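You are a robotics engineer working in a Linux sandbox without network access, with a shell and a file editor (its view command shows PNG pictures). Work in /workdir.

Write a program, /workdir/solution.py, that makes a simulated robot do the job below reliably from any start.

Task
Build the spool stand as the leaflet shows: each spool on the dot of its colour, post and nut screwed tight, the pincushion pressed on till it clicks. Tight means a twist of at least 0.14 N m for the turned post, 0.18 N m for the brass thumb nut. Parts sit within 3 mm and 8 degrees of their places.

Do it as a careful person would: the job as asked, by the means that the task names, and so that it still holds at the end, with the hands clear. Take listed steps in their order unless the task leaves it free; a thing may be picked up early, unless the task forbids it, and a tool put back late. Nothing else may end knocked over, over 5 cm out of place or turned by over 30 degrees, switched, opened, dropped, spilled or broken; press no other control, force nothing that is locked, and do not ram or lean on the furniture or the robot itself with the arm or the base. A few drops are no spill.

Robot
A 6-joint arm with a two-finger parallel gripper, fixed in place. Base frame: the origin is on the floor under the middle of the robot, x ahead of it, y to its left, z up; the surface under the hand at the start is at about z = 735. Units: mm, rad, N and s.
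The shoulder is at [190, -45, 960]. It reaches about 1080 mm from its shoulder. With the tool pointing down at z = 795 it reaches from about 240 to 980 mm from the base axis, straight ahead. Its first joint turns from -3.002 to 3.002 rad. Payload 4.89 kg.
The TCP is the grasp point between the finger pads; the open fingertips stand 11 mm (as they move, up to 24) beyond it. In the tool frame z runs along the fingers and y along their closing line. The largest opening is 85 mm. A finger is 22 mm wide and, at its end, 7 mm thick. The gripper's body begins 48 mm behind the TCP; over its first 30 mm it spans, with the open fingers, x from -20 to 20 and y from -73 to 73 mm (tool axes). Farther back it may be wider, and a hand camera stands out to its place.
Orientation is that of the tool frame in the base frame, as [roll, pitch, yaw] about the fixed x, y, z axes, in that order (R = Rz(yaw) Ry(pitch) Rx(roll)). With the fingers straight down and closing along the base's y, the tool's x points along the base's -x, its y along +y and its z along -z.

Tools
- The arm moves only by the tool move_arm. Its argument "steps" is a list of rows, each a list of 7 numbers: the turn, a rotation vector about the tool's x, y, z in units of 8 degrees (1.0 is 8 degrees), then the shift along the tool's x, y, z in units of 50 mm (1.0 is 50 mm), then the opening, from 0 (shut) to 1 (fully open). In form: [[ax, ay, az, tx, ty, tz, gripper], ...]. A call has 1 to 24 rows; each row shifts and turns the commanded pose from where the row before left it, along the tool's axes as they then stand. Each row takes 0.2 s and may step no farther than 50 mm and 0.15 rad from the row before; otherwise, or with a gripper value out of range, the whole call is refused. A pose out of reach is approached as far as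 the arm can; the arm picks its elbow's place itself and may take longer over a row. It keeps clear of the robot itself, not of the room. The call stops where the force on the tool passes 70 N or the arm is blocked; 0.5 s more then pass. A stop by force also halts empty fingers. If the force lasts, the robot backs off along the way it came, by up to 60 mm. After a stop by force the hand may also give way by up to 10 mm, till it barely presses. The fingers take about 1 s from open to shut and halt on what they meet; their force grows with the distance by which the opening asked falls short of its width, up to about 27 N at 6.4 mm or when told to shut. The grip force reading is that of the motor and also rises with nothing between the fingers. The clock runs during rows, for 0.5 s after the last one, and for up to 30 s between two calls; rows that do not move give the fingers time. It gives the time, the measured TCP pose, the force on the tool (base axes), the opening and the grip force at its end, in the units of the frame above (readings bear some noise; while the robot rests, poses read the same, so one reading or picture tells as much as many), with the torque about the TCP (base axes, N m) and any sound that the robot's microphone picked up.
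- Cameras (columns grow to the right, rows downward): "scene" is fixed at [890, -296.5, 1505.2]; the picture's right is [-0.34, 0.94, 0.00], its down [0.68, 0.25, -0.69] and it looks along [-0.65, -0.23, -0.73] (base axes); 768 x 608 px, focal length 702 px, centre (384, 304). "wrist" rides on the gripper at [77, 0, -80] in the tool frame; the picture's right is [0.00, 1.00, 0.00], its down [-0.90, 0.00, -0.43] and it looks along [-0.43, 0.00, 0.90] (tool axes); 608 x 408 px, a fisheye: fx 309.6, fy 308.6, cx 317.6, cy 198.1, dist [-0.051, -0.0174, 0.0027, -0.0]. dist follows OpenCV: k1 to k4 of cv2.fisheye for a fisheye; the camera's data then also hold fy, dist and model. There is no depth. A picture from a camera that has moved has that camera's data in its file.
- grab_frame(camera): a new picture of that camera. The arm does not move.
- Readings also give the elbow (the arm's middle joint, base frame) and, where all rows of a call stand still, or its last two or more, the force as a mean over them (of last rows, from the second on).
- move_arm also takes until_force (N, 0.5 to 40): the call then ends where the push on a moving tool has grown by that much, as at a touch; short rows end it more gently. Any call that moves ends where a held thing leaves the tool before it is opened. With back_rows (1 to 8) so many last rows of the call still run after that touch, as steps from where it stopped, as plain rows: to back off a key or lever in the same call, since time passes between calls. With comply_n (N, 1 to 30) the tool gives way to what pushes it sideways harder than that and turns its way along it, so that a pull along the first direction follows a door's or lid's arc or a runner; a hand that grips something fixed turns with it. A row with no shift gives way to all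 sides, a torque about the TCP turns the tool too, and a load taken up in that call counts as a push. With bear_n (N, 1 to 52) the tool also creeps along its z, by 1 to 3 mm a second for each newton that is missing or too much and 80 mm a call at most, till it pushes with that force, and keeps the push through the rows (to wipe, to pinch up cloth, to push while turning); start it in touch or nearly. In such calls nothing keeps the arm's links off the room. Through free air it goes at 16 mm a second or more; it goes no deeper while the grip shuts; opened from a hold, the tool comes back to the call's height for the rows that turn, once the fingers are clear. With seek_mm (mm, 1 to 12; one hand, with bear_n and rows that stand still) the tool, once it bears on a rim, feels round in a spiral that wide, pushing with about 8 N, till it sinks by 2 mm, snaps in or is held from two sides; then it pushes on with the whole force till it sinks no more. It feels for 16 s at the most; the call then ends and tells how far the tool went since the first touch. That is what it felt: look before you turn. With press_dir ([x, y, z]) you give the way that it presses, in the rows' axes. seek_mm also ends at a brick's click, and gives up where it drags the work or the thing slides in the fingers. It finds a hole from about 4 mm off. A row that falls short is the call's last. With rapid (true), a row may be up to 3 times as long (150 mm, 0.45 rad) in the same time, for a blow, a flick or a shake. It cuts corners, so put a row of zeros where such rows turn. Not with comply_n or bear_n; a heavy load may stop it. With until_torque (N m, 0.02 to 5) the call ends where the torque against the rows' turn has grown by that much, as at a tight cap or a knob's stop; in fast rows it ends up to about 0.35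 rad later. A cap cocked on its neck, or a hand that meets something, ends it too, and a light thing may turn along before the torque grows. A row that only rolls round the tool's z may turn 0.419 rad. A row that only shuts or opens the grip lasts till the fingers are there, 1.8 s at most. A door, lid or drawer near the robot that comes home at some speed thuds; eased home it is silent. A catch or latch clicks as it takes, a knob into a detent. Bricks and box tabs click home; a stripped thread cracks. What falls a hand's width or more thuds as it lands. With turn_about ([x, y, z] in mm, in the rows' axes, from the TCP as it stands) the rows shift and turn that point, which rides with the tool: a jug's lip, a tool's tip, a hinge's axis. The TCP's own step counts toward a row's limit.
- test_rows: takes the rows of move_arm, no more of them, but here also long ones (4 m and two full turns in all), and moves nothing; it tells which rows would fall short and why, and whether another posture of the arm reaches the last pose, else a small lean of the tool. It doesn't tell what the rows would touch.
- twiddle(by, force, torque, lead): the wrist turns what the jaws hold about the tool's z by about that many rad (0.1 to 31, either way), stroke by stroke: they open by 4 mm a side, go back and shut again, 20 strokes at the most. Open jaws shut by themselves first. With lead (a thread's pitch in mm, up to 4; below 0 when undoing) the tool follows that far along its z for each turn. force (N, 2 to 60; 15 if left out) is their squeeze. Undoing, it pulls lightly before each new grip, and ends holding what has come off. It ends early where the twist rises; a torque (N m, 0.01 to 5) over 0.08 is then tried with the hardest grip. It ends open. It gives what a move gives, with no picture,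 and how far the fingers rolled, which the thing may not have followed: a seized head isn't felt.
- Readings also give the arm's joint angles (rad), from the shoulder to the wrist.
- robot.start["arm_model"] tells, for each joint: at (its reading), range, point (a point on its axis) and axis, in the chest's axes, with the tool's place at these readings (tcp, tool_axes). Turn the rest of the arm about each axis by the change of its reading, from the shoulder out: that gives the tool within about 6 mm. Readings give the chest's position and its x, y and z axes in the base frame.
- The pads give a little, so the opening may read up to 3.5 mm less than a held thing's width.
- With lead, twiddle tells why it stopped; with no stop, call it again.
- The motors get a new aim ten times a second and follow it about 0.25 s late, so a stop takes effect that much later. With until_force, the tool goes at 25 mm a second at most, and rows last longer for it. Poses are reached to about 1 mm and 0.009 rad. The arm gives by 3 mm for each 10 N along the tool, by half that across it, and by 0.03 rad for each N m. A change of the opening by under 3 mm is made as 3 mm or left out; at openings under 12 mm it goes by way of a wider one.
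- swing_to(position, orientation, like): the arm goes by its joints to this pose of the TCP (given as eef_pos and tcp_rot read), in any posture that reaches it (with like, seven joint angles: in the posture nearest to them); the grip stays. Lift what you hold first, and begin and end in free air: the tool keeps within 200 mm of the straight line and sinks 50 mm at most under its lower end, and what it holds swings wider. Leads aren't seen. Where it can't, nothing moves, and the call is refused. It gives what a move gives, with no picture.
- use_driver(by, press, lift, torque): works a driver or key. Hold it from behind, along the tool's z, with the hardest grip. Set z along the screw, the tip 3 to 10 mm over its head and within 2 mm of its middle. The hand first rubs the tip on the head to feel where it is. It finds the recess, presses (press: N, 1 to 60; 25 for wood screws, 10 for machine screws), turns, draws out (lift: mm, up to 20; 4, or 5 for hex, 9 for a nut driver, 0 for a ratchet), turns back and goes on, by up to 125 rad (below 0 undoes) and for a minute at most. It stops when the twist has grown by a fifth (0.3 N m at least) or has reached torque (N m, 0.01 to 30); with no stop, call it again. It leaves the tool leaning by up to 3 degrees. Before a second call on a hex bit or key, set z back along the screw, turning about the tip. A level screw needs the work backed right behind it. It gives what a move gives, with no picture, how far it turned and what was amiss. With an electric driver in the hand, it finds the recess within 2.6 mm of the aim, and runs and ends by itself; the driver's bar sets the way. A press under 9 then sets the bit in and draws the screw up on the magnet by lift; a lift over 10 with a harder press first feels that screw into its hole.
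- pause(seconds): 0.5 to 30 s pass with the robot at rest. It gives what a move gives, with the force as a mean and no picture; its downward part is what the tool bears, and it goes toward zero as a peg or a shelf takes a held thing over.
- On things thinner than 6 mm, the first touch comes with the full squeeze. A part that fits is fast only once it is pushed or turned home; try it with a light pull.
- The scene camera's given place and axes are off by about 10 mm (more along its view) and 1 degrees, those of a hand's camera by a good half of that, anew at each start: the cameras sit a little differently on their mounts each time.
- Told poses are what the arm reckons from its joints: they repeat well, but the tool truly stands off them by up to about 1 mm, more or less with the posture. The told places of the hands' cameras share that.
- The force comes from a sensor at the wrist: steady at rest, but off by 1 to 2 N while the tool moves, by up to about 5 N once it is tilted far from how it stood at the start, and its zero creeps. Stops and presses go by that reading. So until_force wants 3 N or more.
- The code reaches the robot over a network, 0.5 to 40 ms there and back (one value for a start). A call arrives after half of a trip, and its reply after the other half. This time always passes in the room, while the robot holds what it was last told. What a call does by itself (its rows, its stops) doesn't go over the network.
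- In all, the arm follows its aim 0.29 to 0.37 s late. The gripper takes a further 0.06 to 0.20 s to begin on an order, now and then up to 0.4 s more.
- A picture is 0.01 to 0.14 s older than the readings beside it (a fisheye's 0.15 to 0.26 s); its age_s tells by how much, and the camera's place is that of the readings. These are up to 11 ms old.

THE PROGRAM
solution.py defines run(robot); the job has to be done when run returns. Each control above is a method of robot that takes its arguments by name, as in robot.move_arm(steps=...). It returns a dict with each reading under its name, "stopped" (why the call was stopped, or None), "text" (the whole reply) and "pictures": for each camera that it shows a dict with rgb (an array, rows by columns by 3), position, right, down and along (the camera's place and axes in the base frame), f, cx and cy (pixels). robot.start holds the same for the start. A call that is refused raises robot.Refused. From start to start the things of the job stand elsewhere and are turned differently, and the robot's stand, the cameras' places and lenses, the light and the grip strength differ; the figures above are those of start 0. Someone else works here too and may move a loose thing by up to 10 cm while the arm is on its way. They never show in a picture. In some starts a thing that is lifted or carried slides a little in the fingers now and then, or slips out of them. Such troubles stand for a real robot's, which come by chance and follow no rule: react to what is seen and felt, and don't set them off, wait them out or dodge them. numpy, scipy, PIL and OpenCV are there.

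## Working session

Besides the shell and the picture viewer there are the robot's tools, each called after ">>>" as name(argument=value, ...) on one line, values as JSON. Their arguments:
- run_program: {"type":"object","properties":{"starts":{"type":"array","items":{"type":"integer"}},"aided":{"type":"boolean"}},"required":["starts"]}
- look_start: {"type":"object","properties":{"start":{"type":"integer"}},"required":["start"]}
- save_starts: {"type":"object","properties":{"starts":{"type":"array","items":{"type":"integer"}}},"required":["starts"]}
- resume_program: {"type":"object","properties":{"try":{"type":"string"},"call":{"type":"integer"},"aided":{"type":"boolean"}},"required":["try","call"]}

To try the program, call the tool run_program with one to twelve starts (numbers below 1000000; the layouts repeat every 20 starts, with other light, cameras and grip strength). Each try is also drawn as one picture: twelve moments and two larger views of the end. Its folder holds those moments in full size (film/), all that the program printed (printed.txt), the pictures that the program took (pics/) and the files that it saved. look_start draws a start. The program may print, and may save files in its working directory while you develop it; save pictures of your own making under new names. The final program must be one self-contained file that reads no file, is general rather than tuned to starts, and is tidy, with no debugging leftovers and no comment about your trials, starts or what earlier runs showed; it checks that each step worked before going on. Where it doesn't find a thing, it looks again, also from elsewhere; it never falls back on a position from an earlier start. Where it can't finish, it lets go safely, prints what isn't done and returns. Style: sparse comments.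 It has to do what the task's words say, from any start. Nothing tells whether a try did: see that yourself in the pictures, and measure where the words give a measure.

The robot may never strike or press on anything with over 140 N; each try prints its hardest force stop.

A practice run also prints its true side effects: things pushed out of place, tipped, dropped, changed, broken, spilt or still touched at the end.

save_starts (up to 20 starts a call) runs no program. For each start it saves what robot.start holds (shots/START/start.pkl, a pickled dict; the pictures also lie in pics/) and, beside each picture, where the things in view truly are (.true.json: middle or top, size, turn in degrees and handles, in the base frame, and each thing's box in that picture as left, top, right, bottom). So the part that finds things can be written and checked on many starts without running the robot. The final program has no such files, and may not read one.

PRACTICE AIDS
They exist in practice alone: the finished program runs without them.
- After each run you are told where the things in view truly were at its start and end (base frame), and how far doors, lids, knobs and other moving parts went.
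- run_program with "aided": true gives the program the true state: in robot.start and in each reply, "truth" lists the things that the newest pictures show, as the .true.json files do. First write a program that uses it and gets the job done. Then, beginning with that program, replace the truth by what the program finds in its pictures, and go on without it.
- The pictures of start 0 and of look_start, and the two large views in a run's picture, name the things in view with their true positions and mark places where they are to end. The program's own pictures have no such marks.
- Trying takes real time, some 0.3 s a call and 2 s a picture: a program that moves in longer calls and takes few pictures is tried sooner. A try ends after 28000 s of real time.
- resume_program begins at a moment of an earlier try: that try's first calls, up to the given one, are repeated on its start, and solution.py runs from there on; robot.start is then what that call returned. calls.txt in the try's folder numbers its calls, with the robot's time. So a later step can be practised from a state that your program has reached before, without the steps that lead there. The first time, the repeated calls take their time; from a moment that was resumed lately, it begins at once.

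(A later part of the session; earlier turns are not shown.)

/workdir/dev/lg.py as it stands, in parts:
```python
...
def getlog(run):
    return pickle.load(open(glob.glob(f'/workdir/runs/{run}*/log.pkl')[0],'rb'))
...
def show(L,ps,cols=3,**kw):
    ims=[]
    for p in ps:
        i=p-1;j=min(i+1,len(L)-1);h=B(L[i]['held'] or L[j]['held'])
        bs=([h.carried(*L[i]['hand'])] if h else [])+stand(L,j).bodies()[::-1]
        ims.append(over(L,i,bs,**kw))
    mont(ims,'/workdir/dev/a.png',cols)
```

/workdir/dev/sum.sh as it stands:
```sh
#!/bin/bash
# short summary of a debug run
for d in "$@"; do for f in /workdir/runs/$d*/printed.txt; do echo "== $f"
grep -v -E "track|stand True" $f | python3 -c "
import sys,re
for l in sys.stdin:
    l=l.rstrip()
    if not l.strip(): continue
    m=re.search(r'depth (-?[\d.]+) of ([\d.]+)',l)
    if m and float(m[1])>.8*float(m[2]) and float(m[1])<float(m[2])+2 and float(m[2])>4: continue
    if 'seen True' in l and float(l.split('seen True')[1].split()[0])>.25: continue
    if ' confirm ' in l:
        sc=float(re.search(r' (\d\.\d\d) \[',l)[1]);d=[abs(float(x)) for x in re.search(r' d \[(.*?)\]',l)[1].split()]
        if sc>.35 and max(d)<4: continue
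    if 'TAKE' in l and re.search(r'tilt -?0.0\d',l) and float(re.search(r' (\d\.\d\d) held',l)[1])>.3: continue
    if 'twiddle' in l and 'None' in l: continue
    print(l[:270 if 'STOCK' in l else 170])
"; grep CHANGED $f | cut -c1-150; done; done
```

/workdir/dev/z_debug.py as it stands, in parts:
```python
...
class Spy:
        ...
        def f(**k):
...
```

>>> run_program(starts=[33,29,25,39,22,26], aided=true)

```text
start 33: the program ran to its end; ended at 1203 s after 707 calls; force stops 0; side effects: none; picture: runs/031_start33/film.png
truly, at the start (base frame, mm): red wooden spool middle [594.0, -543.0, 755.0], turned 70.0 degrees; orange wooden spool middle [418.0, -693.0, 755.0], turned 47.0 degrees; yellow wooden spool middle [442.0, -426.0, 755.0], turned 10.0 degrees; green wooden spool middle [540.0, -484.0, 755.0], turned -39.0 degrees; blue wooden spool middle [651.0, -540.0, 755.0], turned 12.0 degrees; purple wooden spool middle [644.0, -684.0, 755.0], turned -147.0 degrees; upper tier middle [182.0, -559.0, 747.0], turned -81.0 degrees; wound steel bobbin middle [666.0, -459.0, 741.0], turned -150.0 degrees; wound steel bobbin middle [521.0, -713.0, 741.0], turned -176.0 degrees; wound steel bobbin middle [618.0, -610.0, 741.0], turned 138.0 degrees; wound steel bobbin middle [523.0, -619.0, 741.0], turned -125.0 degrees; china thimble middle [296.0, -655.0, 747.0], turned 134.0 degrees; turned post middle [147.0, -706.0, 750.0], turned -47.0 degrees; brass thumb nut middle [30.0, -460.0, 749.0], turned 163.0 degrees; pincushion top middle [217.0, -417.0, 754.0], turned 107.0 degrees
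truly, at the end (base frame, mm): red wooden spool middle [401.0, -479.0, 779.0], turned 115.0 degrees; orange wooden spool middle [353.0, -506.0, 779.0], turned 129.0 degrees; yellow wooden spool middle [353.0, -561.0, 779.0], turned 24.0 degrees; green wooden spool middle [400.0, -589.0, 779.0], turned 36.0 degrees; blue wooden spool middle [447.0, -562.0, 779.0], turned 20.0 degrees; purple wooden spool middle [448.0, -507.0, 779.0], turned -132.0 degrees; upper tier middle [401.0, -535.0, 857.0], turned 36.0 degrees; wound steel bobbin middle [377.0, -568.0, 858.0], turned -76.0 degrees; wound steel bobbin middle [362.0, -522.0, 858.0], turned -101.0 degrees; wound steel bobbin middle [425.0, -569.0, 858.0], turned -150.0 degrees; wound steel bobbin middle [401.0, -493.0, 858.0], turned -126.0 degrees; china thimble middle [440.0, -522.0, 864.0], turned -166.0 degrees; turned post middle [401.0, -535.0, 820.0], turned 14.0 degrees; brass thumb nut middle [401.0, -535.0, 891.0], turned 76.0 degrees; pincushion top middle [401.0, -535.0, 924.0], turned -136.0 degrees; stand foot middle [401.0, -535.0, 763.0], turned 180.0 degrees
ushion 0.67 [ 216.9 -416.4  754.5] d [ 0.2 -0.7  0. ]  err[-0.1  0.6  0.5] tilt0
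[1172s p120] TAKE pincushion w 47.9 0.60 held [-0.7  0.5 24.9] tilt 0.00 pose [-2.9  0.  -0. ]
[1179s p122]   track free 0.66 [-0.4  0.   0.2] 2deg slid 0.65 -0.1   err[ 0.3  0.3 -0.4] tilt0
[1179s p122]   stand True 0.60 [ 401.3 -534.4  757.6] d [ 0.6 -0.3  0.5] red 89.8 tw 0.0
[1183s p123]   track free 0.66 [-0.5  0.   0.3] 2deg slid 0.64 -0.0   err[ 1.1 -0.2 -0.3] tilt0
[1183s p123]   stand True 0.67 [ 401.3 -534.1  757.7] d [0.  0.2 0.1] red 89.8 tw 0.0
[1190s p124]   track free 0.66 [-0.4 -0.   0.2] 1deg slid 0.65 -0.0   err[ 0.2 -0.6 -0.1] tilt0
[1190s p124]  depth 8.0 of 9.0 F [-0.5, -0.1, 1.1] off [ 0.2 -0.4  1. ]
[1196s p124]     ['heard: snap'] [-0.6, 1.8, 20.0]
[1198s p124] PRESS True [-0.6, 1.8, 20.0]
[1201s p125]   stand True 0.55 [ 401.2 -534.   757.5] d [-0.1  0.2 -0.2] red 89.8 tw 0.0
[1201s p125]  seen True 0.71 [ 0.  -0.7  0. ]  err[ 0.2  1.  -1.3] tilt0
The spool stand is built.
cpu 65

start 29: the program ran to its end; ended at 2644 s after 2029 calls; force stops 0; side effects: none; picture: runs/031_start29/film.png
truly, at the start (base frame, mm): red wooden spool middle [565.0, -468.0, 755.0], turned 30.0 degrees; orange wooden spool middle [429.0, -472.0, 755.0], turned -91.0 degrees; yellow wooden spool middle [503.0, -746.0, 755.0], turned -27.0 degrees; green wooden spool middle [706.0, -566.0, 755.0], turned -79.0 degrees; blue wooden spool middle [689.0, -507.0, 755.0], turned -132.0 degrees; purple wooden spool middle [745.0, -668.0, 755.0], turned 164.0 degrees; upper tier middle [315.0, -590.0, 747.0], turned -180.0 degrees; wound steel bobbin middle [358.0, -427.0, 741.0], turned -34.0 degrees; wound steel bobbin middle [617.0, -678.0, 741.0], turned -76.0 degrees; wound steel bobbin middle [609.0, -401.0, 741.0], turned -122.0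 degrees; wound steel bobbin middle [684.0, -723.0, 741.0], turned -104.0 degrees; china thimble middle [481.0, -472.0, 747.0], turned -176.0 degrees; turned post middle [195.0, -727.0, 750.0], turned 161.0 degrees; brass thumb nut middle [351.0, -495.0, 749.0], turned -174.0 degrees; pincushion top middle [173.0, -445.0, 754.0], turned 55.0 degrees; grooved post middle [135.0, -570.0, 806.0], turned 180.0 degrees
truly, at the end (base frame, mm): red wooden spool middle [500.0, -530.0, 779.0], turned 29.0 degrees; orange wooden spool middle [452.0, -557.0, 779.0], turned -16.0 degrees; yellow wooden spool middle [452.0, -612.0, 779.0], turned 33.0 degrees; green wooden spool middle [500.0, -639.0, 779.0], turned -19.0 degrees; blue wooden spool middle [547.0, -614.0, 779.0], turned -72.0 degrees; purple wooden spool middle [549.0, -558.0, 779.0], turned -16.0 degrees; upper tier middle [500.0, -585.0, 857.0], turned 77.0 degrees; wound steel bobbin middle [497.0, -544.0, 858.0], turned -33.0 degrees; wound steel bobbin middle [402.0, -485.0, 741.0], turned -87.0 degrees; wound steel bobbin middle [469.0, -567.0, 858.0], turned -71.0 degrees; wound steel bobbin middle [361.0, -566.0, 741.0], turned -123.0 degrees; china thimble middle [481.0, -472.0, 747.0], turned -176.0 degrees; turned post middle [500.0, -585.0, 820.0], turned 16.0 degrees; brass thumb nut middle [500.0, -585.0, 891.0], turned -165.0 degrees; pincushion top middle [173.0, -445.0, 754.0], turned 55.0 degrees; grooved post middle [135.0, -570.0, 806.0], turned 180.0 degrees
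0.2 -1.3] tilt0
[2614s p438]  depth 5.3 of 17.2 F [0.8, 0.4, 0.3] off [ 1.1  1.  11.9]
[2616s p439]   track free 0.65 [-5.4  0.   5.2] 6deg slid 0.59 -0.6   err[ 0.9  0.3 -2. ] tilt1
[2616s p439]   stand True 0.74 [ 501.1 -585.4  757.4] d [-0.1  0.1 -0.1] red 89.9 tw 0.7
[2623s p440]   track free 0.59 [-5.4 -0.   5.3] 5deg slid 0.57 -0.5   err[ 0.5  0.4 -1.1] tilt1
[2623s p440]  depth 5.0 of 17.2 F [0.8, 0.4, 1.0] off [-0.6 -0.8 12.2]
[2626s p441]   track free 0.64 [-5.3  0.   5.1] 6deg slid 0.59 -0.5   err[ 1.1 -0.3 -1. ] tilt0
[2626s p441]   stand True 0.74 [ 501.3 -585.6  757.6] d [ 0.1 -0.3  0.1] red 89.9 tw 0.7
[2632s p442]   track free 0.59 [ 1.4  0.  -2.1] 1deg slid 0.57 -0.5   err[ 1.1 -0.2 -1.1] tilt1
[2632s p442]  depth 5.1 of 17.2 F [0.9, 0.6, 0.6] off [ 1.  -0.8 12.1]
bobbin: the bobbin did not go onto its pin
Stopping: the bobbin could not be put in place
[2642s p442] SET DOWN [ 361.3 -565.6  740.3] [0. 0. 1.]
Not done: bobbin, bobbin, bobbin, thimble, pincushion
cpu 141

start 25: the program ran to its end; ended at 1115 s after 669 calls; force stops 0; side effects: none; picture: runs/031_start25/film.png
truly, at the start (base frame, mm): red wooden spool middle [290.0, -712.0, 755.0], turned 41.0 degrees; orange wooden spool middle [591.0, -671.0, 755.0], turned -10.0 degrees; yellow wooden spool middle [564.0, -473.0, 755.0], turned 45.0 degrees; green wooden spool middle [664.0, -610.0, 755.0], turned 141.0 degrees; blue wooden spool middle [663.0, -401.0, 755.0], turned -22.0 degrees; purple wooden spool middle [531.0, -704.0, 755.0], turned 173.0 degrees; upper tier middle [283.0, -563.0, 747.0], turned -94.0 degrees; wound steel bobbin middle [612.0, -780.0, 741.0], turned -41.0 degrees; wound steel bobbin middle [572.0, -545.0, 741.0], turned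 52.0 degrees; wound steel bobbin middle [624.0, -491.0, 741.0], turned -122.0 degrees; wound steel bobbin middle [440.0, -467.0, 741.0], turned -11.0 degrees; china thimble middle [472.0, -744.0, 747.0], turned 120.0 degrees; turned post middle [154.0, -584.0, 750.0], turned -133.0 degrees; brass thumb nut middle [196.0, -745.0, 749.0], turned 93.0 degrees; pincushion top middle [296.0, -452.0, 754.0], turned -58.0 degrees; grooved post middle [85.0, -570.0, 806.0], turned 180.0 degrees
truly, at the end (base frame, mm): red wooden spool middle [451.0, -530.0, 779.0], turned 41.0 degrees; orange wooden spool middle [404.0, -557.0, 779.0], turned 63.0 degrees; yellow wooden spool middle [403.0, -611.0, 779.0], turned 105.0 degrees; blue wooden spool middle [498.0, -612.0, 779.0], turned -8.0 degrees; purple wooden spool middle [498.0, -557.0, 779.0], turned -173.0 degrees; upper tier middle [451.0, -585.0, 857.0], turned 37.0 degrees; wound steel bobbin middle [477.0, -618.0, 858.0], turned -130.0 degrees; wound steel bobbin middle [411.0, -573.0, 858.0], turned 157.0 degrees; wound steel bobbin middle [427.0, -618.0, 858.0], turned -47.0 degrees; wound steel bobbin middle [450.0, -543.0, 858.0], turned -12.0 degrees; china thimble middle [490.0, -570.0, 864.0], turned -29.0 degrees; turned post middle [451.0, -585.0, 820.0], turned 13.0 degrees; brass thumb nut middle [451.0, -585.0, 891.0], turned 86.0 degrees; pincushion top middle [451.0, -585.0, 924.0], turned 44.0 degrees; stand foot middle [451.0, -585.0, 763.0], turned 179.0 degrees; spool stand leaflet middle [379.0, -918.0, 868.0], turned 177.0 degrees
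pincushion 0.68 [ 296.8 -451.   753.7] d [-0.  -0.6  0. ]  err[ 0.8  1.  -0.3] tilt0
[1086s p115] TAKE pincushion w 46.4 0.57 held [-0.3  0.8 24.3] tilt 0.00 pose [-2.9  0.   0. ]
[1092s p117]   track free 0.62 [-0.4  0.   0.3] 1deg slid 0.61 -0.1   err[ 2.2  0.1 -0.4] tilt1
[1092s p117]   stand True 0.58 [ 452.8 -583.9  757.1] d [0.7 0.2 0.8] red 89.9 tw 1.6
[1096s p118]   track free 0.62 [-0.3 -0.   0.2] 1deg slid 0.61 -0.1   err[ 1.8 -0.4 -0.3] tilt1
[1096s p118]   stand True 0.62 [ 452.6 -584.2  757.3] d [-0.2 -0.3  0.2] red 89.9 tw 1.6
[1103s p119]   track free 0.61 [-0.2 -0.   0.1] 1deg slid 0.60 -0.1   err[ 1.6  0.  -1. ] tilt0
[1103s p119]  depth 8.5 of 9.0 F [0.6, 0.4, 5.4] off [-0.1  0.1  0.5]
[1107s p119]     ['heard: snap'] [1.1, 3.0, 19.5]
[1109s p119] PRESS True [1.1, 3.0, 19.5]
[1112s p120]   stand True 0.55 [ 452.9 -583.9  757.1] d [ 0.3  0.3 -0.2] red 89.9 tw 1.6
[1112s p120]  seen True 0.71 [-0.1 -0.2  0. ]  err[ 1.9  1.1 -1.7] tilt0
The spool stand is built.
cpu 63

start 39: the program ran to its end; ended at 1438 s after 901 calls; force stops 0; side effects: none; picture: runs/031_start39/film.png
truly, at the start (base frame, mm): red wooden spool middle [529.0, -543.0, 755.0], turned 144.0 degrees; orange wooden spool middle [496.0, -486.0, 755.0], turned -35.0 degrees; yellow wooden spool middle [587.0, -540.0, 755.0], turned 56.0 degrees; green wooden spool middle [325.0, -368.0, 755.0], turned -170.0 degrees; blue wooden spool middle [537.0, -661.0, 755.0], turned -77.0 degrees; purple wooden spool middle [403.0, -727.0, 755.0], turned -166.0 degrees; upper tier middle [183.0, -488.0, 747.0], turned -3.0 degrees; wound steel bobbin middle [385.0, -396.0, 741.0], turned -163.0 degrees; wound steel bobbin middle [246.0, -578.0, 741.0], turned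 12.0 degrees; wound steel bobbin middle [521.0, -394.0, 741.0], turned -75.0 degrees; wound steel bobbin middle [614.0, -442.0, 741.0], turned -147.0 degrees; china thimble middle [562.0, -395.0, 747.0], turned -149.0 degrees; turned post middle [256.0, -703.0, 750.0], turned 71.0 degrees; brass thumb nut middle [26.0, -720.0, 749.0], turned -7.0 degrees; pincushion top middle [63.0, -407.0, 754.0], turned 118.0 degrees; stand foot middle [350.0, -535.0, 763.0], turned 180.0 degrees
truly, at the end (base frame, mm): red wooden spool middle [349.0, -481.0, 779.0], turned -171.0 degrees; orange wooden spool middle [301.0, -508.0, 779.0], turned 40.0 degrees; yellow wooden spool middle [301.0, -563.0, 779.0], turned 116.0 degrees; green wooden spool middle [348.0, -590.0, 779.0], turned -96.0 degrees; blue wooden spool middle [395.0, -563.0, 779.0], turned -54.0 degrees; purple wooden spool middle [397.0, -508.0, 779.0], turned -91.0 degrees; upper tier middle [348.0, -536.0, 857.0], turned -35.0 degrees; wound steel bobbin middle [347.0, -494.0, 858.0], turned -162.0 degrees; wound steel bobbin middle [373.0, -568.0, 858.0], turned 63.0 degrees; wound steel bobbin middle [308.0, -524.0, 858.0], turned -47.0 degrees; wound steel bobbin middle [324.0, -569.0, 858.0], turned -100.0 degrees; china thimble middle [387.0, -522.0, 864.0], turned -103.0 degrees; turned post middle [349.0, -536.0, 820.0], turned 16.0 degrees; brass thumb nut middle [349.0, -536.0, 891.0], turned -46.0 degrees; pincushion top middle [349.0, -536.0, 924.0], turned -133.0 degrees; stand foot middle [349.0, -536.0, 763.0], turned 179.0 degrees
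  758.8] d [0.3 0.4 1. ] red 89.5 tw 2.1
[1415s p179]   track free 0.56 [ 0.3 -0.   0.2] 1deg slid 0.55 0.5   err[ 1.2 -4.2  1.1] tilt0
[1415s p179]   stand True 0.74 [ 347.9 -537.1  758.7] d [ 0.1  0.1 -0.2] red 89.5 tw 2.1
[1419s p180]   track free 0.55 [ 0.3 -0.   0.3] 2deg slid 0.55 0.5   err[ 1.4 -3.4  0.8] tilt0
[1419s p180]  depth -1.0 of 9.0 F [0.5, 0.9, 0.1] off [ 0.  -0.6 10. ]
[1419s p180]    stop: stopped in row 2: it sank and bears again, or is held from two sides; the commanded pose is now the measured one [346.3, -532.9, 932.7]
[1424s p181]   track free 0.56 [ 0.3 -0.   0.4] 2deg slid 0.55 0.6   err[ 1.  -3.8  1.1] tilt0
[1424s p181]  depth 7.8 of 9.0 F [0.0, 1.6, 0.7] off [3.4 0.4 1.2]
[1430s p181]     ['heard: snap'] [-0.7, 4.4, 19.8]
[1432s p181] PRESS True [-0.7, 4.4, 19.8]
[1436s p182]   stand True 0.65 [ 347.8 -537.2  758.7] d [-0.1 -0.1 -0. ] red 89.5 tw 2.1
[1436s p182]  seen True 0.73 [ 1.5 -1.3  0. ]  err[-1.2 -1.2 -0.2] tilt0
The spool stand is built.
cpu 78

start 22: the program ran to its end; ended at 1227 s after 725 calls; force stops 0; side effects: none; picture: runs/031_start22/film.png
truly, at the start (base frame, mm): red wooden spool middle [449.0, -504.0, 755.0], turned -59.0 degrees; orange wooden spool middle [527.0, -669.0, 755.0], turned -67.0 degrees; yellow wooden spool middle [535.0, -594.0, 755.0], turned 65.0 degrees; green wooden spool middle [449.0, -359.0, 755.0], turned -17.0 degrees; blue wooden spool middle [292.0, -693.0, 755.0], turned -159.0 degrees; purple wooden spool middle [478.0, -606.0, 755.0], turned -43.0 degrees; upper tier middle [141.0, -432.0, 747.0], turned -9.0 degrees; wound steel bobbin middle [393.0, -413.0, 741.0], turned -56.0 degrees; wound steel bobbin middle [386.0, -369.0, 741.0], turned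 -91.0 degrees; wound steel bobbin middle [473.0, -670.0, 741.0], turned 111.0 degrees; wound steel bobbin middle [513.0, -778.0, 741.0], turned -41.0 degrees; china thimble middle [347.0, -655.0, 747.0], turned 67.0 degrees; turned post middle [109.0, -665.0, 750.0], turned 180.0 degrees; brass thumb nut middle [175.0, -619.0, 749.0], turned -132.0 degrees; pincushion top middle [256.0, -394.0, 754.0], turned -32.0 degrees; stand foot middle [300.0, -535.0, 763.0], turned 180.0 degrees
truly, at the end (base frame, mm): red wooden spool middle [299.0, -481.0, 779.0], turned -45.0 degrees; orange wooden spool middle [253.0, -508.0, 779.0], turned 8.0 degrees; yellow wooden spool middle [253.0, -563.0, 779.0], turned 125.0 degrees; green wooden spool middle [300.0, -591.0, 779.0], turned 27.0 degrees; purple wooden spool middle [348.0, -508.0, 779.0], turned 1.0 degrees; upper tier middle [299.0, -535.0, 857.0], turned 37.0 degrees; wound steel bobbin middle [298.0, -493.0, 858.0], turned -41.0 degrees; wound steel bobbin middle [260.0, -523.0, 858.0], turned -15.0 degrees; wound steel bobbin middle [276.0, -569.0, 858.0], turned -174.0 degrees; wound steel bobbin middle [325.0, -569.0, 858.0], turned -180.0 degrees; china thimble middle [337.0, -521.0, 864.0], turned -84.0 degrees; turned post middle [300.0, -535.0, 820.0], turned 13.0 degrees; brass thumb nut middle [300.0, -535.0, 891.0], turned 100.0 degrees; pincushion top middle [300.0, -535.0, 924.0], turned 45.0 degrees; stand foot middle [300.0, -535.0, 763.0], turned 180.0 degrees; grooved post middle [-65.0, -520.0, 806.0], turned 180.0 degrees
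pincushion 0.70 [ 255.  -394.   754.4] d [-0.2 -0.6  0. ]  err[-1.   0.   0.4] tilt0
[1194s p123] TAKE pincushion w 47.6 0.61 held [-0.4  0.6 25. ] tilt 0.00 pose [-2.9  0.  -0. ]
[1202s p125]   track free 0.57 [ 0.2 -0.  -0.2] 0deg slid 0.58 -0.0   err[-0.7 -0.7 -0.6] tilt1
[1202s p125]   stand True 0.66 [ 298.2 -534.4  758. ] d [0.3 0.2 0.8] red 90.2 tw 1.8
[1205s p126]   track free 0.63 [ 0.2 -0.  -0.3] 0deg slid 0.63 -0.0   err[-0.4 -0.9 -0.6] tilt0
[1205s p126]   stand True 0.67 [ 298.4 -534.3  757.9] d [ 0.2  0.1 -0.1] red 90.2 tw 1.8
[1214s p127]   track free 0.62 [ 0.3 -0.  -0.4] 1deg slid 0.62 -0.0   err[-0.5 -0.7 -0.7] tilt1
[1214s p127]  depth 7.8 of 9.0 F [1.4, -4.2, 0.0] off [0.6 0.2 1.2]
[1219s p127]     ['heard: snap'] [1.6, -1.6, 18.6]
[1221s p127] PRESS True [1.6, -1.6, 18.6]
[1224s p128]   stand True 0.66 [ 298.2 -534.2  757.9] d [-0.2  0.  -0. ] red 90.2 tw 1.8
[1224s p128]  seen True 0.66 [ 0.4 -1.   0. ]  err[-1.8  0.8 -1. ] tilt0
The spool stand is built.
cpu 73

start 26: the program ran to its end; ended at 2409 s after 1317 calls; force stops 2, the hardest at 70 N; side effects: none; picture: runs/031_start26/film.png
truly, at the start (base frame, mm): red wooden spool middle [424.0, -371.0, 755.0], turned -162.0 degrees; orange wooden spool middle [558.0, -381.0, 755.0], turned -170.0 degrees; yellow wooden spool middle [532.0, -464.0, 755.0], turned 9.0 degrees; green wooden spool middle [618.0, -410.0, 755.0], turned 115.0 degrees; blue wooden spool middle [541.0, -592.0, 755.0], turned -74.0 degrees; purple wooden spool middle [431.0, -641.0, 755.0], turned -2.0 degrees; upper tier middle [237.0, -528.0, 747.0], turned 86.0 degrees; wound steel bobbin middle [636.0, -550.0, 741.0], turned -2.0 degrees; wound steel bobbin middle [351.0, -341.0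, 741.0], turned 175.0 degrees; wound steel bobbin middle [642.0, -661.0, 741.0], turned -129.0 degrees; wound steel bobbin middle [624.0, -505.0, 741.0], turned 162.0 degrees; china thimble middle [240.0, -301.0, 747.0], turned 169.0 degrees; turned post middle [207.0, -399.0, 750.0], turned -121.0 degrees; brass thumb nut middle [126.0, -563.0, 749.0], turned -142.0 degrees; pincushion top middle [209.0, -637.0, 754.0], turned 11.0 degrees; grooved post middle [35.0, -620.0, 806.0], turned -90.0 degrees
truly, at the end (base frame, mm): red wooden spool middle [400.0, -432.0, 779.0], turned -163.0 degrees; orange wooden spool middle [353.0, -458.0, 779.0], turned -85.0 degrees; yellow wooden spool middle [352.0, -513.0, 779.0], turned 75.0 degrees; green wooden spool middle [399.0, -541.0, 779.0], turned -169.0 degrees; blue wooden spool middle [447.0, -515.0, 779.0], turned -46.0 degrees; purple wooden spool middle [448.0, -459.0, 779.0], turned 41.0 degrees; upper tier middle [400.0, -486.0, 857.0], turned 180.0 degrees; wound steel bobbin middle [375.0, -520.0, 858.0], turned 54.0 degrees; wound steel bobbin middle [424.0, -520.0, 858.0], turned -43.0 degrees; wound steel bobbin middle [359.0, -474.0, 858.0], turned -61.0 degrees; wound steel bobbin middle [400.0, -444.0, 858.0], turned 31.0 degrees; china thimble middle [436.0, -475.0, 864.0], turned -133.0 degrees; turned post middle [400.0, -486.0, 820.0], turned 15.0 degrees; brass thumb nut middle [400.0, -486.0, 891.0], turned 97.0 degrees; pincushion top middle [400.0, -486.0, 924.0], turned -179.0 degrees; stand foot middle [400.0, -486.0, 763.0], turned 180.0 degrees
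77 [ 399.4 -488.   757.6] d [-0.1  0.1 -0. ] red 89.9 tw -0.7
[2384s p285]   track free 0.54 [-0.2  0.   0.5] 2deg slid 0.51 -0.3   err[ 0.3 -5.3 -0.4] tilt0
[2384s p285]  depth -0.8 of 9.0 F [1.1, -0.1, 0.4] off [-0.7  0.1  9.8]
[2384s p285]    stop: stopped in row 2: it sank and bears again, or is held from two sides; the commanded pose is now the measured one [399.6, -484.0, 930.7]
[2391s p286]   track free 0.54 [ 0.2  0.  -0.2] 1deg slid 0.52 -0.2   err[ 0.4 -5.5 -0.1] tilt0
[2391s p286]  depth 7.8 of 9.0 F [0.4, 0.4, 0.9] off [4.  0.7 1.2]
[2396s p286]     ['heard: snap'] [0.1, 2.3, 18.3]
[2398s p286] PRESS True [0.1, 2.3, 18.3]
[2401s p287]   stand True 0.70 [ 399.3 -487.9  757.5] d [-0.1  0.1 -0.1] red 89.9 tw -0.7
[2401s p287]  seen False 0.66 [ 1.1 -2.1  0. ]  err[-0.7 -1.9 -1.3] tilt0
[2406s p289]   stand True 0.67 [ 399.5 -487.9  757.4] d [ 0.3  0.  -0.1] red 89.9 tw -0.7
[2406s p289]  seen True 0.53 [0.  0.2 0. ]  err[-0.5 -1.9 -1.5] tilt0
The spool stand is built.
cpu 94
```

```bash
cd /workdir; dev/sum.sh 031_start29 | cut -c1-170 | head -60
```

```text
== /workdir/runs/031_start29/printed.txt
[59s p13] STOCK pos_(196,-727) upp(316,-590) pin(174,-445) nut_(351,-495) red(565,-468) ora(430,-472) yel(504,-746) gre(707,-566) blu(689,-507) pur(745,-668) thi(482,-472
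[104s p15] TAKE post w 31.3 0.50 held [19.2 -0.7  9.8] tilt -1.97 pose [ 1.2 -0.4  0.2]
[116s p15] SET DOWN [ 400.7 -705.1  749.6] [0.7 0.7 0. ]
[128s p17] TAKE post w 29.9 0.44 held [38.2 -0.1 56. ] tilt -0.79 pose [0.8 0.8 0. ]
[224s p22] twiddle 5.323 the twist at the wrist rose to the torque asked for [499.3, -584.7, 844.5]
0.01 0.13 0.13 0.14 0.16 0.19 0.19 0.25 0.21 0.24 0.20 0.19 0.09 0.12 0.22 0.36 [338s p23] TIGHT 0.35
[545s p56] TAKE purple spool w 28.7 0.61 held [-8.3 -0.8 38.9] tilt 0.30 pose [-3.4  0.3  0. ]
[604s p65]  depth 18.7 of 35.3 F [-0.1, -0.2, 0.8] off [ 0.4  0.2 16.6]
[611s p67]  depth -1.5 of 35.3 F [0.0, -0.5, 1.0] off [-2.  -0.4 36.8]
[618s p69]  depth -0.5 of 35.3 F [-0.1, 0.1, 0.5] off [ 1.  -0.4 35.8]
[624s p71]  depth -0.8 of 35.3 F [0.0, -0.3, 0.6] off [ 0.   1.3 36.1]
[634s p73]  depth 10.9 of 35.3 F [0.2, -0.7, 1.0] off [ 0.4 -0.5 24.4]
[641s p75]  depth -1.1 of 35.3 F [-0.3, -0.3, 0.7] off [-2.3  0.  36.4]
[648s p77]  depth -0.7 of 35.3 F [0.0, -0.6, 1.0] off [ 2.2 -0.5 36. ]
[654s p79]  depth 0.0 of 35.3 F [0.0, -1.1, 0.4] off [-0.9  0.5 35.3]
[661s p81]  depth -0.7 of 35.3 F [-0.1, -0.6, 1.0] off [ 1.4  1.1 36. ]
[667s p83]  depth -0.8 of 35.3 F [1.5, -2.9, 1.6] off [-1.4 -0.6 36.1]
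[674s p85]  depth -1.0 of 35.3 F [-0.2, -0.8, 1.3] off [ 1.3 -1.7 36.3]
upper tier: the upper tier did not go onto its pin
nut: the nut was not caught
[743s p96] STOCK pin(174,-445) thi(482,-472) bob(359,-427) bob(610,-401) bob(684,-722) bob(618,-677) nut_(305,-461)
[759s p98] TAKE nut w 26.9 0.54 held [15.3 -0.5 33.9] tilt -0.78 pose [-1.4  0.8  0. ]
[774s p101]  depth -0.2 of 3.8 F [-1.7, 1.4, -0.3] off [-0.4 -0.   4. ]
[780s p103]  depth 0.1 of 3.8 F [-1.1, 1.0, -1.1] off [-1.2 -0.5  3.7]
[787s p105]  depth -0.9 of 3.8 F [-1.2, 1.4, 0.3] off [0.8 0.  4.7]
[794s p107]  depth 0.3 of 3.8 F [-2.5, 1.8, -1.5] off [-0.4  0.6  3.5]
[802s p109]  depth 4.1 of 3.8 F [0.5, 3.1, 3.6] off [-0.9 -0.4 -0.3]
[945s p111] twiddle 3.159 the twist at the wrist rose to the torque asked for [499.9, -583.9, 905.5]
-0.01 0.16 0.15 0.17 0.15 0.15 0.15 0.20 0.19 0.16 0.14 0.10 0.16 0.22 0.26 0.26 0.28 0.31 [1060s p112] TIGHT 0.32
[1092s p119]  depth 10.0 of 17.2 F [-4.0, 0.7, 1.9] off [ 0.  -0.8  7.2]
[1124s p125]  depth 9.8 of 17.2 F [0.5, -5.1, 1.5] off [ 0.7 -1.3  7.4]
[1128s p126]  seen False 0.75 [ 0.7 -2.3  0. ]  err[ 0.2  2.5 -1.6] tilt0
[1134s p128]  seen False 0.81 [ 0.6 -2.1  0. ]  err[ 0.3  2.4 -1.5] tilt0
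[1141s p130]  seen False 0.77 [ 0.6 -2.2  0. ]  err[ 0.1  2.4 -1.5] tilt0
bobbin: the bobbin is not on its pin
[1161s p133] STOCK pin(174,-445) thi(482,-472) bob(684,-722) bob(618,-677) bob_(549,-513)
[1182s p135] TAKE bobbin w 19.6 0.65 held [ 2.5 -0.5 28. ] tilt -0.30 pose [ 0.  -0.3  0. ]
[1198s p138]  depth 3.9 of 17.2 F [0.4, 0.5, 0.9] off [ 0.1 -0.9 13.3]
[1207s p140]  depth 4.1 of 17.2 F [0.6, 0.9, 0.9] off [-1.5  0.5 13.1]
[1216s p142]  depth 4.1 of 17.2 F [0.6, 0.7, 0.4] off [ 1.3  0.6 13.1]
[1225s p144]  depth 4.3 of 17.2 F [0.3, 0.5, 0.4] off [ 0.6  1.6 12.9]
[1235s p146]  depth 4.4 of 17.2 F [0.5, 0.5, 0.7] off [-0.8 -1.3 12.8]
[1244s p148]  depth 4.0 of 17.2 F [0.4, 0.6, 0.7] off [-2.3  0.5 13.2]
[1253s p150]  depth 4.3 of 17.2 F [0.2, 1.0, 0.5] off [ 2.2  0.3 12.9]
[1262s p152]  depth 4.1 of 17.2 F [0.5, 0.6, 0.7] off [-1.4  1.  13.1]
[1271s p154]  depth 3.9 of 17.2 F [0.4, 0.6, 0.8] off [ 1.1  1.4 13.3]
[1280s p156]  depth 4.1 of 17.2 F [0.5, 0.7, 0.9] off [-1.2 -1.6 13.1]
[1289s p158]  depth 4.0 of 17.2 F [0.4, 0.6, 0.4] off [ 1.2 -1.4 13.2]
bobbin: the bobbin did not go onto its pin
[1298s p158] SET DOWN [ 361.5 -565.4  740.3] [0. 0. 1.]
[1328s p163]  depth 5.3 of 17.2 F [0.2, -0.8, 1.1] off [ 0.5 -0.6 11.9]
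[1338s p165]  depth 5.4 of 17.2 F [0.5, -0.5, 1.0] off [-1.1  0.2 11.8]
[1347s p167]  depth 4.3 of 17.2 F [0.2, -0.6, 0.5] off [ 0.8  0.3 12.9]
[1356s p169]  depth 4.7 of 17.2 F [0.2, -1.3, 1.0] off [-0.3  0.6 12.5]
[1365s p171]  depth 4.5 of 17.2 F [-0.1, -0.8, 0.6] off [-0.7 -1.4 12.7]
[1374s p173]  depth 4.4 of 17.2 F [-0.1, -0.7, 0.7] off [-2.6  0.2 12.8]
[1383s p175]  depth 4.5 of 17.2 F [0.4, -1.2, 1.1] off [ 2.6  0.1 12.7]
[1392s p177]  depth 4.6 of 17.2 F [0.4, -0.5, 1.4] off [-0.7  0.6 12.6]
[1401s p179]  depth 4.2 of 17.2 F [0.2, -0.8, 1.1] off [ 1.2  1.3 13. ]
```

```bash
cd /workdir && dev/sum.sh 031_start26 | cut -c1-150 | awk '/depth/{n++; if(n%4) next} 1' | head -70
```

```text
== /workdir/runs/031_start26/printed.txt
[58s p13] STOCK pos_(207,-400) upp(237,-530) pin(209,-638) nut_(126,-564) red(423,-372) ora(557,-382) yel(532,-465) gre(618,-411) blu(541,-594) pur(43
[100s p15] TAKE post w 29.6 0.35 held [-55.1  -0.7  15.8] tilt 1.57 pose [-0.5 -0.   0. ]
[112s p15] SET DOWN [ 179.6 -386.2  749.7] [0.7 0.7 0. ]
[128s p17] TAKE post w 30.0 0.41 held [38.3 -0.5 56.7] tilt -0.79 pose [0.8 0.8 0. ]
[238s p24] twiddle 6.301 the twist at the wrist rose to the torque asked for [399.5, -485.3, 846.1]
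0.03 0.17 0.17 0.21 0.23 0.23 0.20 0.15 0.12 0.25 0.26 0.25 0.24 0.38 [353s p25] TIGHT 0.36
[672s p75] TAKE nut w 28.0 0.54 held [14.7 -0.8 34.7] tilt -0.79 pose [ 0.7  0.8 -0. ]
[838s p80] twiddle 3.334 the twist at the wrist rose to the torque asked for [399.8, -485.5, 904.2]
0.03 0.17 0.20 0.20 0.20 0.21 0.21 0.35 [917s p81] TIGHT 0.32
[935s p85]     ['heard: thud'] [0.1, 0.7, -0.6]
[935s p85]    stop: stopped in row 4: the held thing left the tool; the commanded pose is now the measured one [396.4, -440.6, 946.5]
bobbin: the bobbin slipped out
[955s p88] STOCK pin(209,-638) thi(240,-302) bob(624,-506) bob(642,-663) bob(635,-551) bob(339,-380)
bobbin: the hand met something on its way to the bobbin
[1197s p125] PRESS False [0.1, 0.7, -0.6]
[1197s p125]     ['heard: thud'] [0.6, 0.2, -0.4]
[1200s p126]  seen False 0.00 [3.9 2.5 0. ]  err[ -42.4 -110.   166.9] tilt132
[1205s p128]  seen False 0.02 [-2.3 -2.2  0. ]  err[ -42.2 -109.9  166. ] tilt132
[1211s p130]  seen False 0.01 [ 0.7 -1.7  0. ]  err[ -42.3 -109.9  166.3] tilt132
pincushion: the pincushion is not on its pin
[1214s p130]    stop: stopped in row 1: the force on the tool passed its limit at 70 N (the readings are from after the stop); the commanded pose is n
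pincushion: the arm stopped: stopped in row 1: the force on the tool passed its limit at 70 N (the readings are from after the stop); the commanded po
[1256s p138] STOCK pin(438,-375)
[1262s p139]  confirm pincushion 0.34 [ 441.2 -380.3  754.3] d [ 2.9 -4.9  0. ]  err[ 0.2 -3.3 -2.7] tilt132
[1267s p140]  confirm pincushion 0.32 [ 441.5 -381.   754.3] d [ 0.3 -0.7  0. ]  err[ 0.5 -4.  -2.7] tilt132
[1274s p141] TAKE pincushion w 46.8 0.30 held [-0.6 -2.2 24.7] tilt -0.00 pose [-1.6 -0.  -0. ]
[1288s p145]  depth -1.1 of 9.0 F [-0.2, 0.0, 0.2] off [-0.3 -0.3 10.1]
[1339s p151]  depth -0.5 of 9.0 F [-0.6, 1.1, 0.0] off [1.3 0.2 9.5]
[1389s p157]  depth -0.4 of 9.0 F [0.4, 1.4, 1.0] off [-0.  -1.2  9.4]
[1440s p163]  depth -0.6 of 9.0 F [-0.1, 0.3, -0.3] off [2.2 0.2 9.6]
[1490s p169]  depth -0.5 of 9.0 F [0.3, -0.2, 0.4] off [1.3 1.4 9.5]
[1541s p175]  depth -0.2 of 9.0 F [0.0, 0.1, 0.8] off [ 1.  -1.4  9.2]
pincushion: the pincushion did not go onto its pin
[1597s p183]  depth -0.5 of 9.0 F [0.2, 0.3, 0.4] off [-0.7  0.4  9.5]
[1647s p189]  depth -0.3 of 9.0 F [-0.5, 0.6, -0.3] off [0.  1.4 9.3]
[1698s p195]  depth -0.1 of 9.0 F [0.3, 0.6, 0.4] off [-3.1  0.3  9.1]
[1748s p201]  depth -0.2 of 9.0 F [-0.2, 0.0, 0.7] off [-1.4  1.4  9.2]
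[1799s p207]  depth 0.2 of 9.0 F [0.3, 0.4, 0.5] off [-1.6 -2.2  8.8]
pincushion: the pincushion did not go onto its pin
[1855s p215]  depth 0.2 of 9.0 F [-0.2, -0.2, 1.1] off [0.1 0.6 8.8]
[1905s p221]  depth -0.1 of 9.0 F [0.3, 0.5, 0.5] off [1.3 0.2 9.1]
[1956s p227]  depth 0.1 of 9.0 F [0.0, 0.1, -0.1] off [ 0.2 -1.   8.9]
[2005s p233]  depth -2.4 of 9.0 F [0.1, -0.1, 0.5] off [ 2.2 -0.2 11.4]
[2055s p239]  depth -2.4 of 9.0 F [-0.7, 0.6, -0.2] off [ 1.5  1.5 11.4]
[2105s p245]  depth -2.2 of 9.0 F [0.3, 0.2, -0.1] off [ 1.4 -1.2 11.2]
pincushion: the pincushion did not go onto its pin
[2134s p246] SET DOWN [ 518.7 -587.4  754.3] [0. 0. 1.]
[2137s p247]  confirm pincushion 0.26 [ 523.2 -580.4  754.3] d [4.4 7.  0. ]  err[ 1.2 -3.4 -2.7] tilt132
[2144s p248] TAKE pincushion w 46.8 0.28 held [-2.3  1.  24.3] tilt 0.00 pose [-1.3  0.  -0. ]
[2184s p255]  depth -0.4 of 9.0 F [-0.2, -0.1, 0.3] off [-1.  -0.2  9.4]
[2235s p261]  depth 0.1 of 9.0 F [0.0, 0.2, 0.5] off [-0.2  1.5  8.9]
[2235s p261]    stop: stopped in row 2: it sank and bears again, or is held from two sides; the commanded pose is now the measured one [391.3, -473.4,
[2263s p262] PRESS False [0.6, 0.2, -0.4]
[2263s p262]     ['heard: thud'] [-0.5, 0.8, -0.9]
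[2266s p263]  seen False 0.01 [1. 1. 0.]  err[ 64.7 -82.8 168.6] tilt0
[2270s p265]  seen False 0.03 [-2.4 -2.7  0. ]  err[ 64.8 -81.5 169.2] tilt0
[2276s p267]  seen False 0.01 [ 1.1 -2.   0. ]  err[ 64.3 -81.6 169.5] tilt0
pincushion: the pincushion is not on its pin
[2279s p267]    stop: stopped in row 1: the force on the tool passed its limit at 70 N (the readings are from after the stop); the commanded pose is n
pincushion: the arm stopped: stopped in row 1: the force on the tool passed its limit at 70 N (the readings are from after the stop); the commanded po
[2320s p275] STOCK pin(334,-407)
pincushion: the hand met something on its way to the pincushion
pincushion: the hand met something on its way to the pincushion
pincushion: the hand met something on its way to the pincushion
[2370s p281] TAKE pincushion w 46.4 0.42 held [ 1.3 -1.  26.7] tilt -0.30 pose [-1.1 -0.3 -0. ]
[2384s p285]    stop: stopped in row 2: it sank and bears again, or is held from two sides; the commanded pose is now the measured one [399.6, -484.0,
[2396s p286]     ['heard: snap'] [0.1, 2.3, 18.3]
[2398s p286] PRESS True [0.1, 2.3, 18.3]
[2401s p287]  seen False 0.66 [ 1.1 -2.1  0. ]  err[-0.7 -1.9 -1.3] tilt0
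```

```bash
cd /workdir && grep -E "p11[6-9]\]|p12[0-5]\]|p130\]|p267\]" runs/031_start26/printed.txt | cut -c1-150; grep -E "70 N" runs/031_start26/printed.txt | grep -o "\[[-0-9., ]*\]$"; cat > dev/t2.py <<'E'
from lg import *
for run in '031_start29','031_start39','031_start33':
    L=getlog(run);last=None;out=[]
    for i,e in enumerate(L):
        T={t['name']:t for t in e['truth'] or []}
        n,t,p=T.get('brass thumb nut'),T.get('upper tier'),T.get('turned post')
        if n and t and n['centre'][2]>880 and n['tilt']<5:
            k=(n['yaw'],t['yaw'],n['centre'][2])
            if last is None or abs(k[0]-last[0])>2 or abs(k[1]-last[1])>1.5: out.append(f'p{i+1}:n{k[0]:.0f},t{k[1]:.0f},z{k[2]:.0f}');last=k
    print(run,' '.join(out[:40]))
E
cd dev; python3 t2.py; ./sum.sh 031_start39 | cut -c1-150 | awk '/depth/{n++; if(n%3) next} 1' | head -50
```

```text
[1135s p116]   track free 0.55 [-0.4 -0.   0.7] 1deg slid 0.54 0.2   err[ 0.3 -1.4 -0.6] tilt1
[1135s p116]   stand True 0.70 [ 397.9 -486.7  757.4] d [-0.2 -0.2  0.1] red 89.9 tw 1.6
[1139s p117]   track free 0.51 [ 0.4 -0.  -0.3] 1deg slid 0.49 0.2   err[ 0.1 -1.2 -0.6] tilt0
[1139s p117]   stand True 0.68 [ 398.  -486.8  757.5] d [ 0.1 -0.1  0.1] red 89.9 tw -0.7
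[1148s p118]   track free 0.45 [-3.4 -0.   3.2] 1deg slid 0.51 -0.1   err[-0.  -1.5 -0.8] tilt0
[1148s p118]  depth 16.4 of 17.2 F [0.7, 0.1, 0.5] off [-0.   0.   0.8]
[1152s p119]   stand True 0.65 [ 398.  -486.7  757. ] d [-0.   0.1 -0.5] red 89.9 tw -0.7
[1152s p119]  seen True 0.69 [-0.7 -0.3  0. ]  err[-0.1 -1.3 -2. ] tilt0
[1158s p120]  confirm pincushion 0.65 [ 208.2 -638.5  754.3] d [-0.6 -0.6  0. ]  err[-0.8 -1.5  0.3] tilt0
[1166s p121] TAKE pincushion w 47.6 0.57 held [-0.6 -0.8 24.8] tilt -0.00 pose [-2.9 -0.   0. ]
[1173s p123]   track free 0.37 [-9.4 -0.  -0.7] 12deg slid 0.13 -9.0 CHANGED  err[  0.2 -11.3 -11.6] tilt0
[1173s p123]   stand True 0.64 [ 398.6 -486.9  758. ] d [ 0.6 -0.3  1. ] red 89.9 tw -0.7
[1177s p124]   track free 0.40 [-1.4 -0.   2.5] 4deg slid 0.35 1.8 CHANGED  err[  0.6 -13.7 -11.5] tilt12
[1177s p124]   stand True 0.73 [ 398.6 -487.   757.8] d [ 0.  -0.1 -0.2] red 89.9 tw -0.7
[1183s p125]   track free 0.43 [-1.4  0.   0.4] 1deg slid 0.39 -1.8 CHANGED  err[  0.8 -13.4  -9.3] tilt12
[1183s p125]  depth 7.2 of 9.0 F [-0.1, 0.6, -0.7] off [-0.6  0.2  1.8]
[1197s p125] PRESS False [0.1, 0.7, -0.6]
[1197s p125]     ['heard: thud'] [0.6, 0.2, -0.4]
[1211s p130]   stand True 0.66 [ 398.7 -486.9  757.1] d [-0.1 -0.   0.3] red 89.9 tw -0.7
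[1211s p130]  seen False 0.01 [ 0.7 -1.7  0. ]  err[ -42.3 -109.9  166.3] tilt132
[1214s p130]    stop: stopped in row 1: the force on the tool passed its limit at 70 N (the readings are from after the stop); the commanded pose is n
[2276s p267]   stand True 0.61 [ 399.3 -487.6  757.3] d [-0.5 -0.   0.3] red 89.9 tw -0.7
[2276s p267]  seen False 0.01 [ 1.1 -2.   0. ]  err[ 64.3 -81.6 169.5] tilt0
[2279s p267]    stop: stopped in row 1: the force on the tool passed its limit at 70 N (the readings are from after the stop); the commanded pose is n
[414.9, -479.3, 928.5]
[415.9, -479.7, 928.5]
031_start29 p99:n-150,t109,z924 p105:n-150,t79,z903 p112:n-147,t88,z891 p113:n-166,t77,z891
031_start39 p132:n-30,t-34,z925 p137:n-30,t-20,z891 p138:n-46,t-35,z891
031_start33 p81:n89,t37,z924 p86:n92,t50,z891 p87:n76,t36,z891
== /workdir/runs/031_start39/printed.txt
[59s p13] STOCK pos_(255,-705) upp(183,-490) pin(62,-408) nut_(25,-721) red(530,-545) ora(496,-488) yel(587,-542) gre(324,-370) blu(537,-663) pur(402,
[100s p15] TAKE post w 30.0 0.41 held [38.7 -1.  56.8] tilt -0.79 pose [-0.3  0.8 -0. ]
[121s p19]  seen False 0.44 [-0.7  2.8  0. ]  err[-0.6 -1.7 -0.4] tilt0
[206s p22] twiddle 6.301 the twist at the wrist rose to the torque asked for [350.3, -535.5, 848.4]
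0.01 0.17 0.20 0.21 0.24 0.23 0.23 0.23 0.26 0.48 [307s p23] TIGHT 0.47
[590s p69]  depth -1.4 of 35.3 F [0.3, 0.1, 0.4] off [ 1.1 -0.6 36.7]
[614s p75]  depth -1.3 of 35.3 F [0.2, 0.0, 0.2] off [-2.2  0.3 36.6]
[634s p81]  depth -0.9 of 35.3 F [0.4, 0.5, -0.1] off [ 0.7  0.6 36.2]
upper tier: the upper tier did not go onto its pin
[668s p88]  depth 11.0 of 35.3 F [0.4, 0.4, 0.5] off [ 0.3 -0.5 24.3]
[696s p94]  depth 10.9 of 35.3 F [0.3, 0.2, 0.4] off [-0.2  0.7 24.4]
[720s p100]  depth -1.3 of 35.3 F [0.5, 0.4, 0.4] off [ 2.7  0.2 36.6]
[743s p106]  depth 10.7 of 35.3 F [1.1, 0.5, 0.6] off [-0.3 -0.8 24.6]
upper tier: the upper tier did not go onto its pin
[761s p108] SET DOWN [ 489.2 -657.1  747.2] [0. 0. 1.]
[773s p110]    stop: stopped in row 5: the held thing left the tool; the commanded pose is now the measured one [371.7, -617.4, 935.4]
upper tier: the upper tier slipped out
[791s p113] STOCK pin(62,-408) nut_(25,-721) thi(562,-398) bob(385,-398) bob(520,-397) bob(246,-580) bob(614,-444) upp(417,-652)
[862s p124] TAKE nut w 28.0 0.60 held [21.7 -0.8  6.8] tilt -1.97 pose [-3.3 -0.4  0. ]
[862s p124]     ['heard: thud'] [1.4, 0.0, 0.4]
[862s p124]    stop: stopped in row 5: the held thing left the tool; the commanded pose is now the measured one [31.0, -719.7, 925.1]
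nut: the nut slipped out
[882s p127] STOCK pin(62,-408) thi(562,-398) bob(385,-398) bob(520,-397) bob(246,-580) bob(614,-444) nut_(85,-732)
[899s p129] TAKE nut w 26.8 0.53 held [23.4 -0.8 16.2] tilt -1.57 pose [0.1 0.  0. ]
[908s p129] SET DOWN [ 128.7 -657.1  748.8] [0.7 0.7 0. ]
[919s p131] TAKE nut w 26.8 0.53 held [15.6 -0.6 34.2] tilt -0.79 pose [0.8 0.8 0. ]
[1086s p136] twiddle 3.473 the twist at the wrist rose to the torque asked for [349.0, -535.9, 904.3]
0.01 0.16 0.15 0.17 0.19 0.21 0.19 0.20 0.19 0.33 [1173s p137] TIGHT 0.32
[1255s p153]    stop: stopped in row 2: the held thing left the tool; the commanded pose is now the measured one [245.5, -579.1, 833.9]
bobbin: the bobbin slipped out
[1275s p156] STOCK pin(62,-408) thi(562,-398) bob(614,-444) bob(222,-588)
[1403s p176] TAKE pincushion w 46.4 0.54 held [ 1.3 -1.1 27.4] tilt -0.30 pose [-2.9 -0.3 -0. ]
[1419s p180]  depth -1.0 of 9.0 F [0.5, 0.9, 0.1] off [ 0.  -0.6 10. ]
[1419s p180]    stop: stopped in row 2: it sank and bears again, or is held from two sides; the commanded pose is now the measured one [346.3, -532.9,
[1430s p181]     ['heard: snap'] [-0.7, 4.4, 19.8]
[1432s p181] PRESS True [-0.7, 4.4, 19.8]
The spool stand is built.
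cpu 78
[485s p51]   track free 0.64 [-1.8 -0.   1.6] 4deg slid 0.59 1.3 CHANGED  err[-0.1 -1.5 -1.4] tilt1
[500s p53]   track free 0.59 [ 0.6  0.  -1.6] 1deg slid 0.58 -1.2 CHANGED  err[-1.  -1.4 -0.2] tilt0
```

```bash
cd /workdir/dev && cat > t2.py <<'E'
from lg import *
L=getlog('031_start29')
for i in range(86,136):
    T={t['name']:t for t in L[i]['truth'] or []};t=T.get('upper tier');p=T.get('turned post');f=T.get('stand foot')
    print(i+1,t and (t['yaw'],t['tilt']),p and p['yaw'],f and f['yaw'],'%.1f'%np.degrees(L[i]['stand'][2]),end=' | ')
show(L,[91,99,105,112,113,126],size=360,k=1.6)
E
python3 t2.py
```

```text
87 (128.0, 0) 16.0 180.0 0.0 | 88 (128.0, 0) 16.0 180.0 0.0 | 89 (128.0, 0) 16.0 180.0 0.0 | 90 (128.0, 0) 16.0 180.0 0.0 | 91 (128.0, 0) 16.0 180.0 21.3 | 92 (109.0, 0) 16.0 180.0 20.2 | 93 (109.0, 0) 16.0 180.0 1.1 | 94 (109.0, 0) 16.0 180.0 1.1 | 95 (109.0, 0) 16.0 180.0 1.1 | 96 (109.0, 0) 16.0 None 1.1 | 97 (109.0, 0) 16.0 None 1.1 | 98 (109.0, 0) 16.0 None 1.1 | 99 (109.0, 0) 16.0 180.0 1.1 | 100 (109.0, 0) 16.0 180.0 0.9 | 101 (109.0, 0) 16.0 180.0 0.9 | 102 (109.0, 0) 16.0 180.0 0.9 | 103 (109.0, 0) 16.0 180.0 1.1 | 104 (109.0, 0) 16.0 180.0 1.1 | 105 (79.0, 0) 18.0 180.0 0.7 | 106 (79.0, 0) 18.0 180.0 0.7 | 107 (79.0, 0) 18.0 180.0 0.7 | 108 (79.0, 0) 18.0 180.0 0.7 | 109 (79.0, 0) 18.0 180.0 0.7 | 110 (79.0, 0) 18.0 180.0 0.7 | 111 (79.0, 0) 18.0 180.0 0.7 | 112 (88.0, 0) 27.0 180.0 0.7 | 113 (77.0, 0) 16.0 180.0 0.7 | 114 (77.0, 0) 16.0 180.0 0.7 | 115 (77.0, 0) 16.0 180.0 0.7 | 116 (77.0, 0) 16.0 180.0 0.7 | 117 (77.0, 0) 16.0 180.0 0.7 | 118 (77.0, 0) 16.0 180.0 0.7 | 119 (77.0, 0) 16.0 179.0 0.7 | 120 (77.0, 0) 16.0 179.0 0.7 | 121 (77.0, 0) 16.0 179.0 0.7 | 122 (77.0, 0) 16.0 179.0 0.7 | 123 (77.0, 0) 16.0 179.0 0.7 | 124 (77.0, 0) 16.0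 179.0 0.7 | 125 (77.0, 0) 16.0 179.0 0.7 | 126 (77.0, 0) 16.0 179.0 0.7 | 127 (77.0, 0) 16.0 179.0 0.7 | 128 (77.0, 0) 16.0 179.0 0.7 | 129 (77.0, 0) 16.0 179.0 0.7 | 130 (77.0, 0) 16.0 179.0 0.7 | 131 (77.0, 0) 16.0 179.0 0.7 | 132 (77.0, 0) 16.0 179.0 0.7 | 133 (77.0, 0) 16.0 179.0 0.7 | 134 (77.0, 0) 16.0 179.0 0.7 | 135 (77.0, 0) 16.0 179.0 0.7 | 136 (77.0, 0) 16.0 179.0 0.7 | 
```

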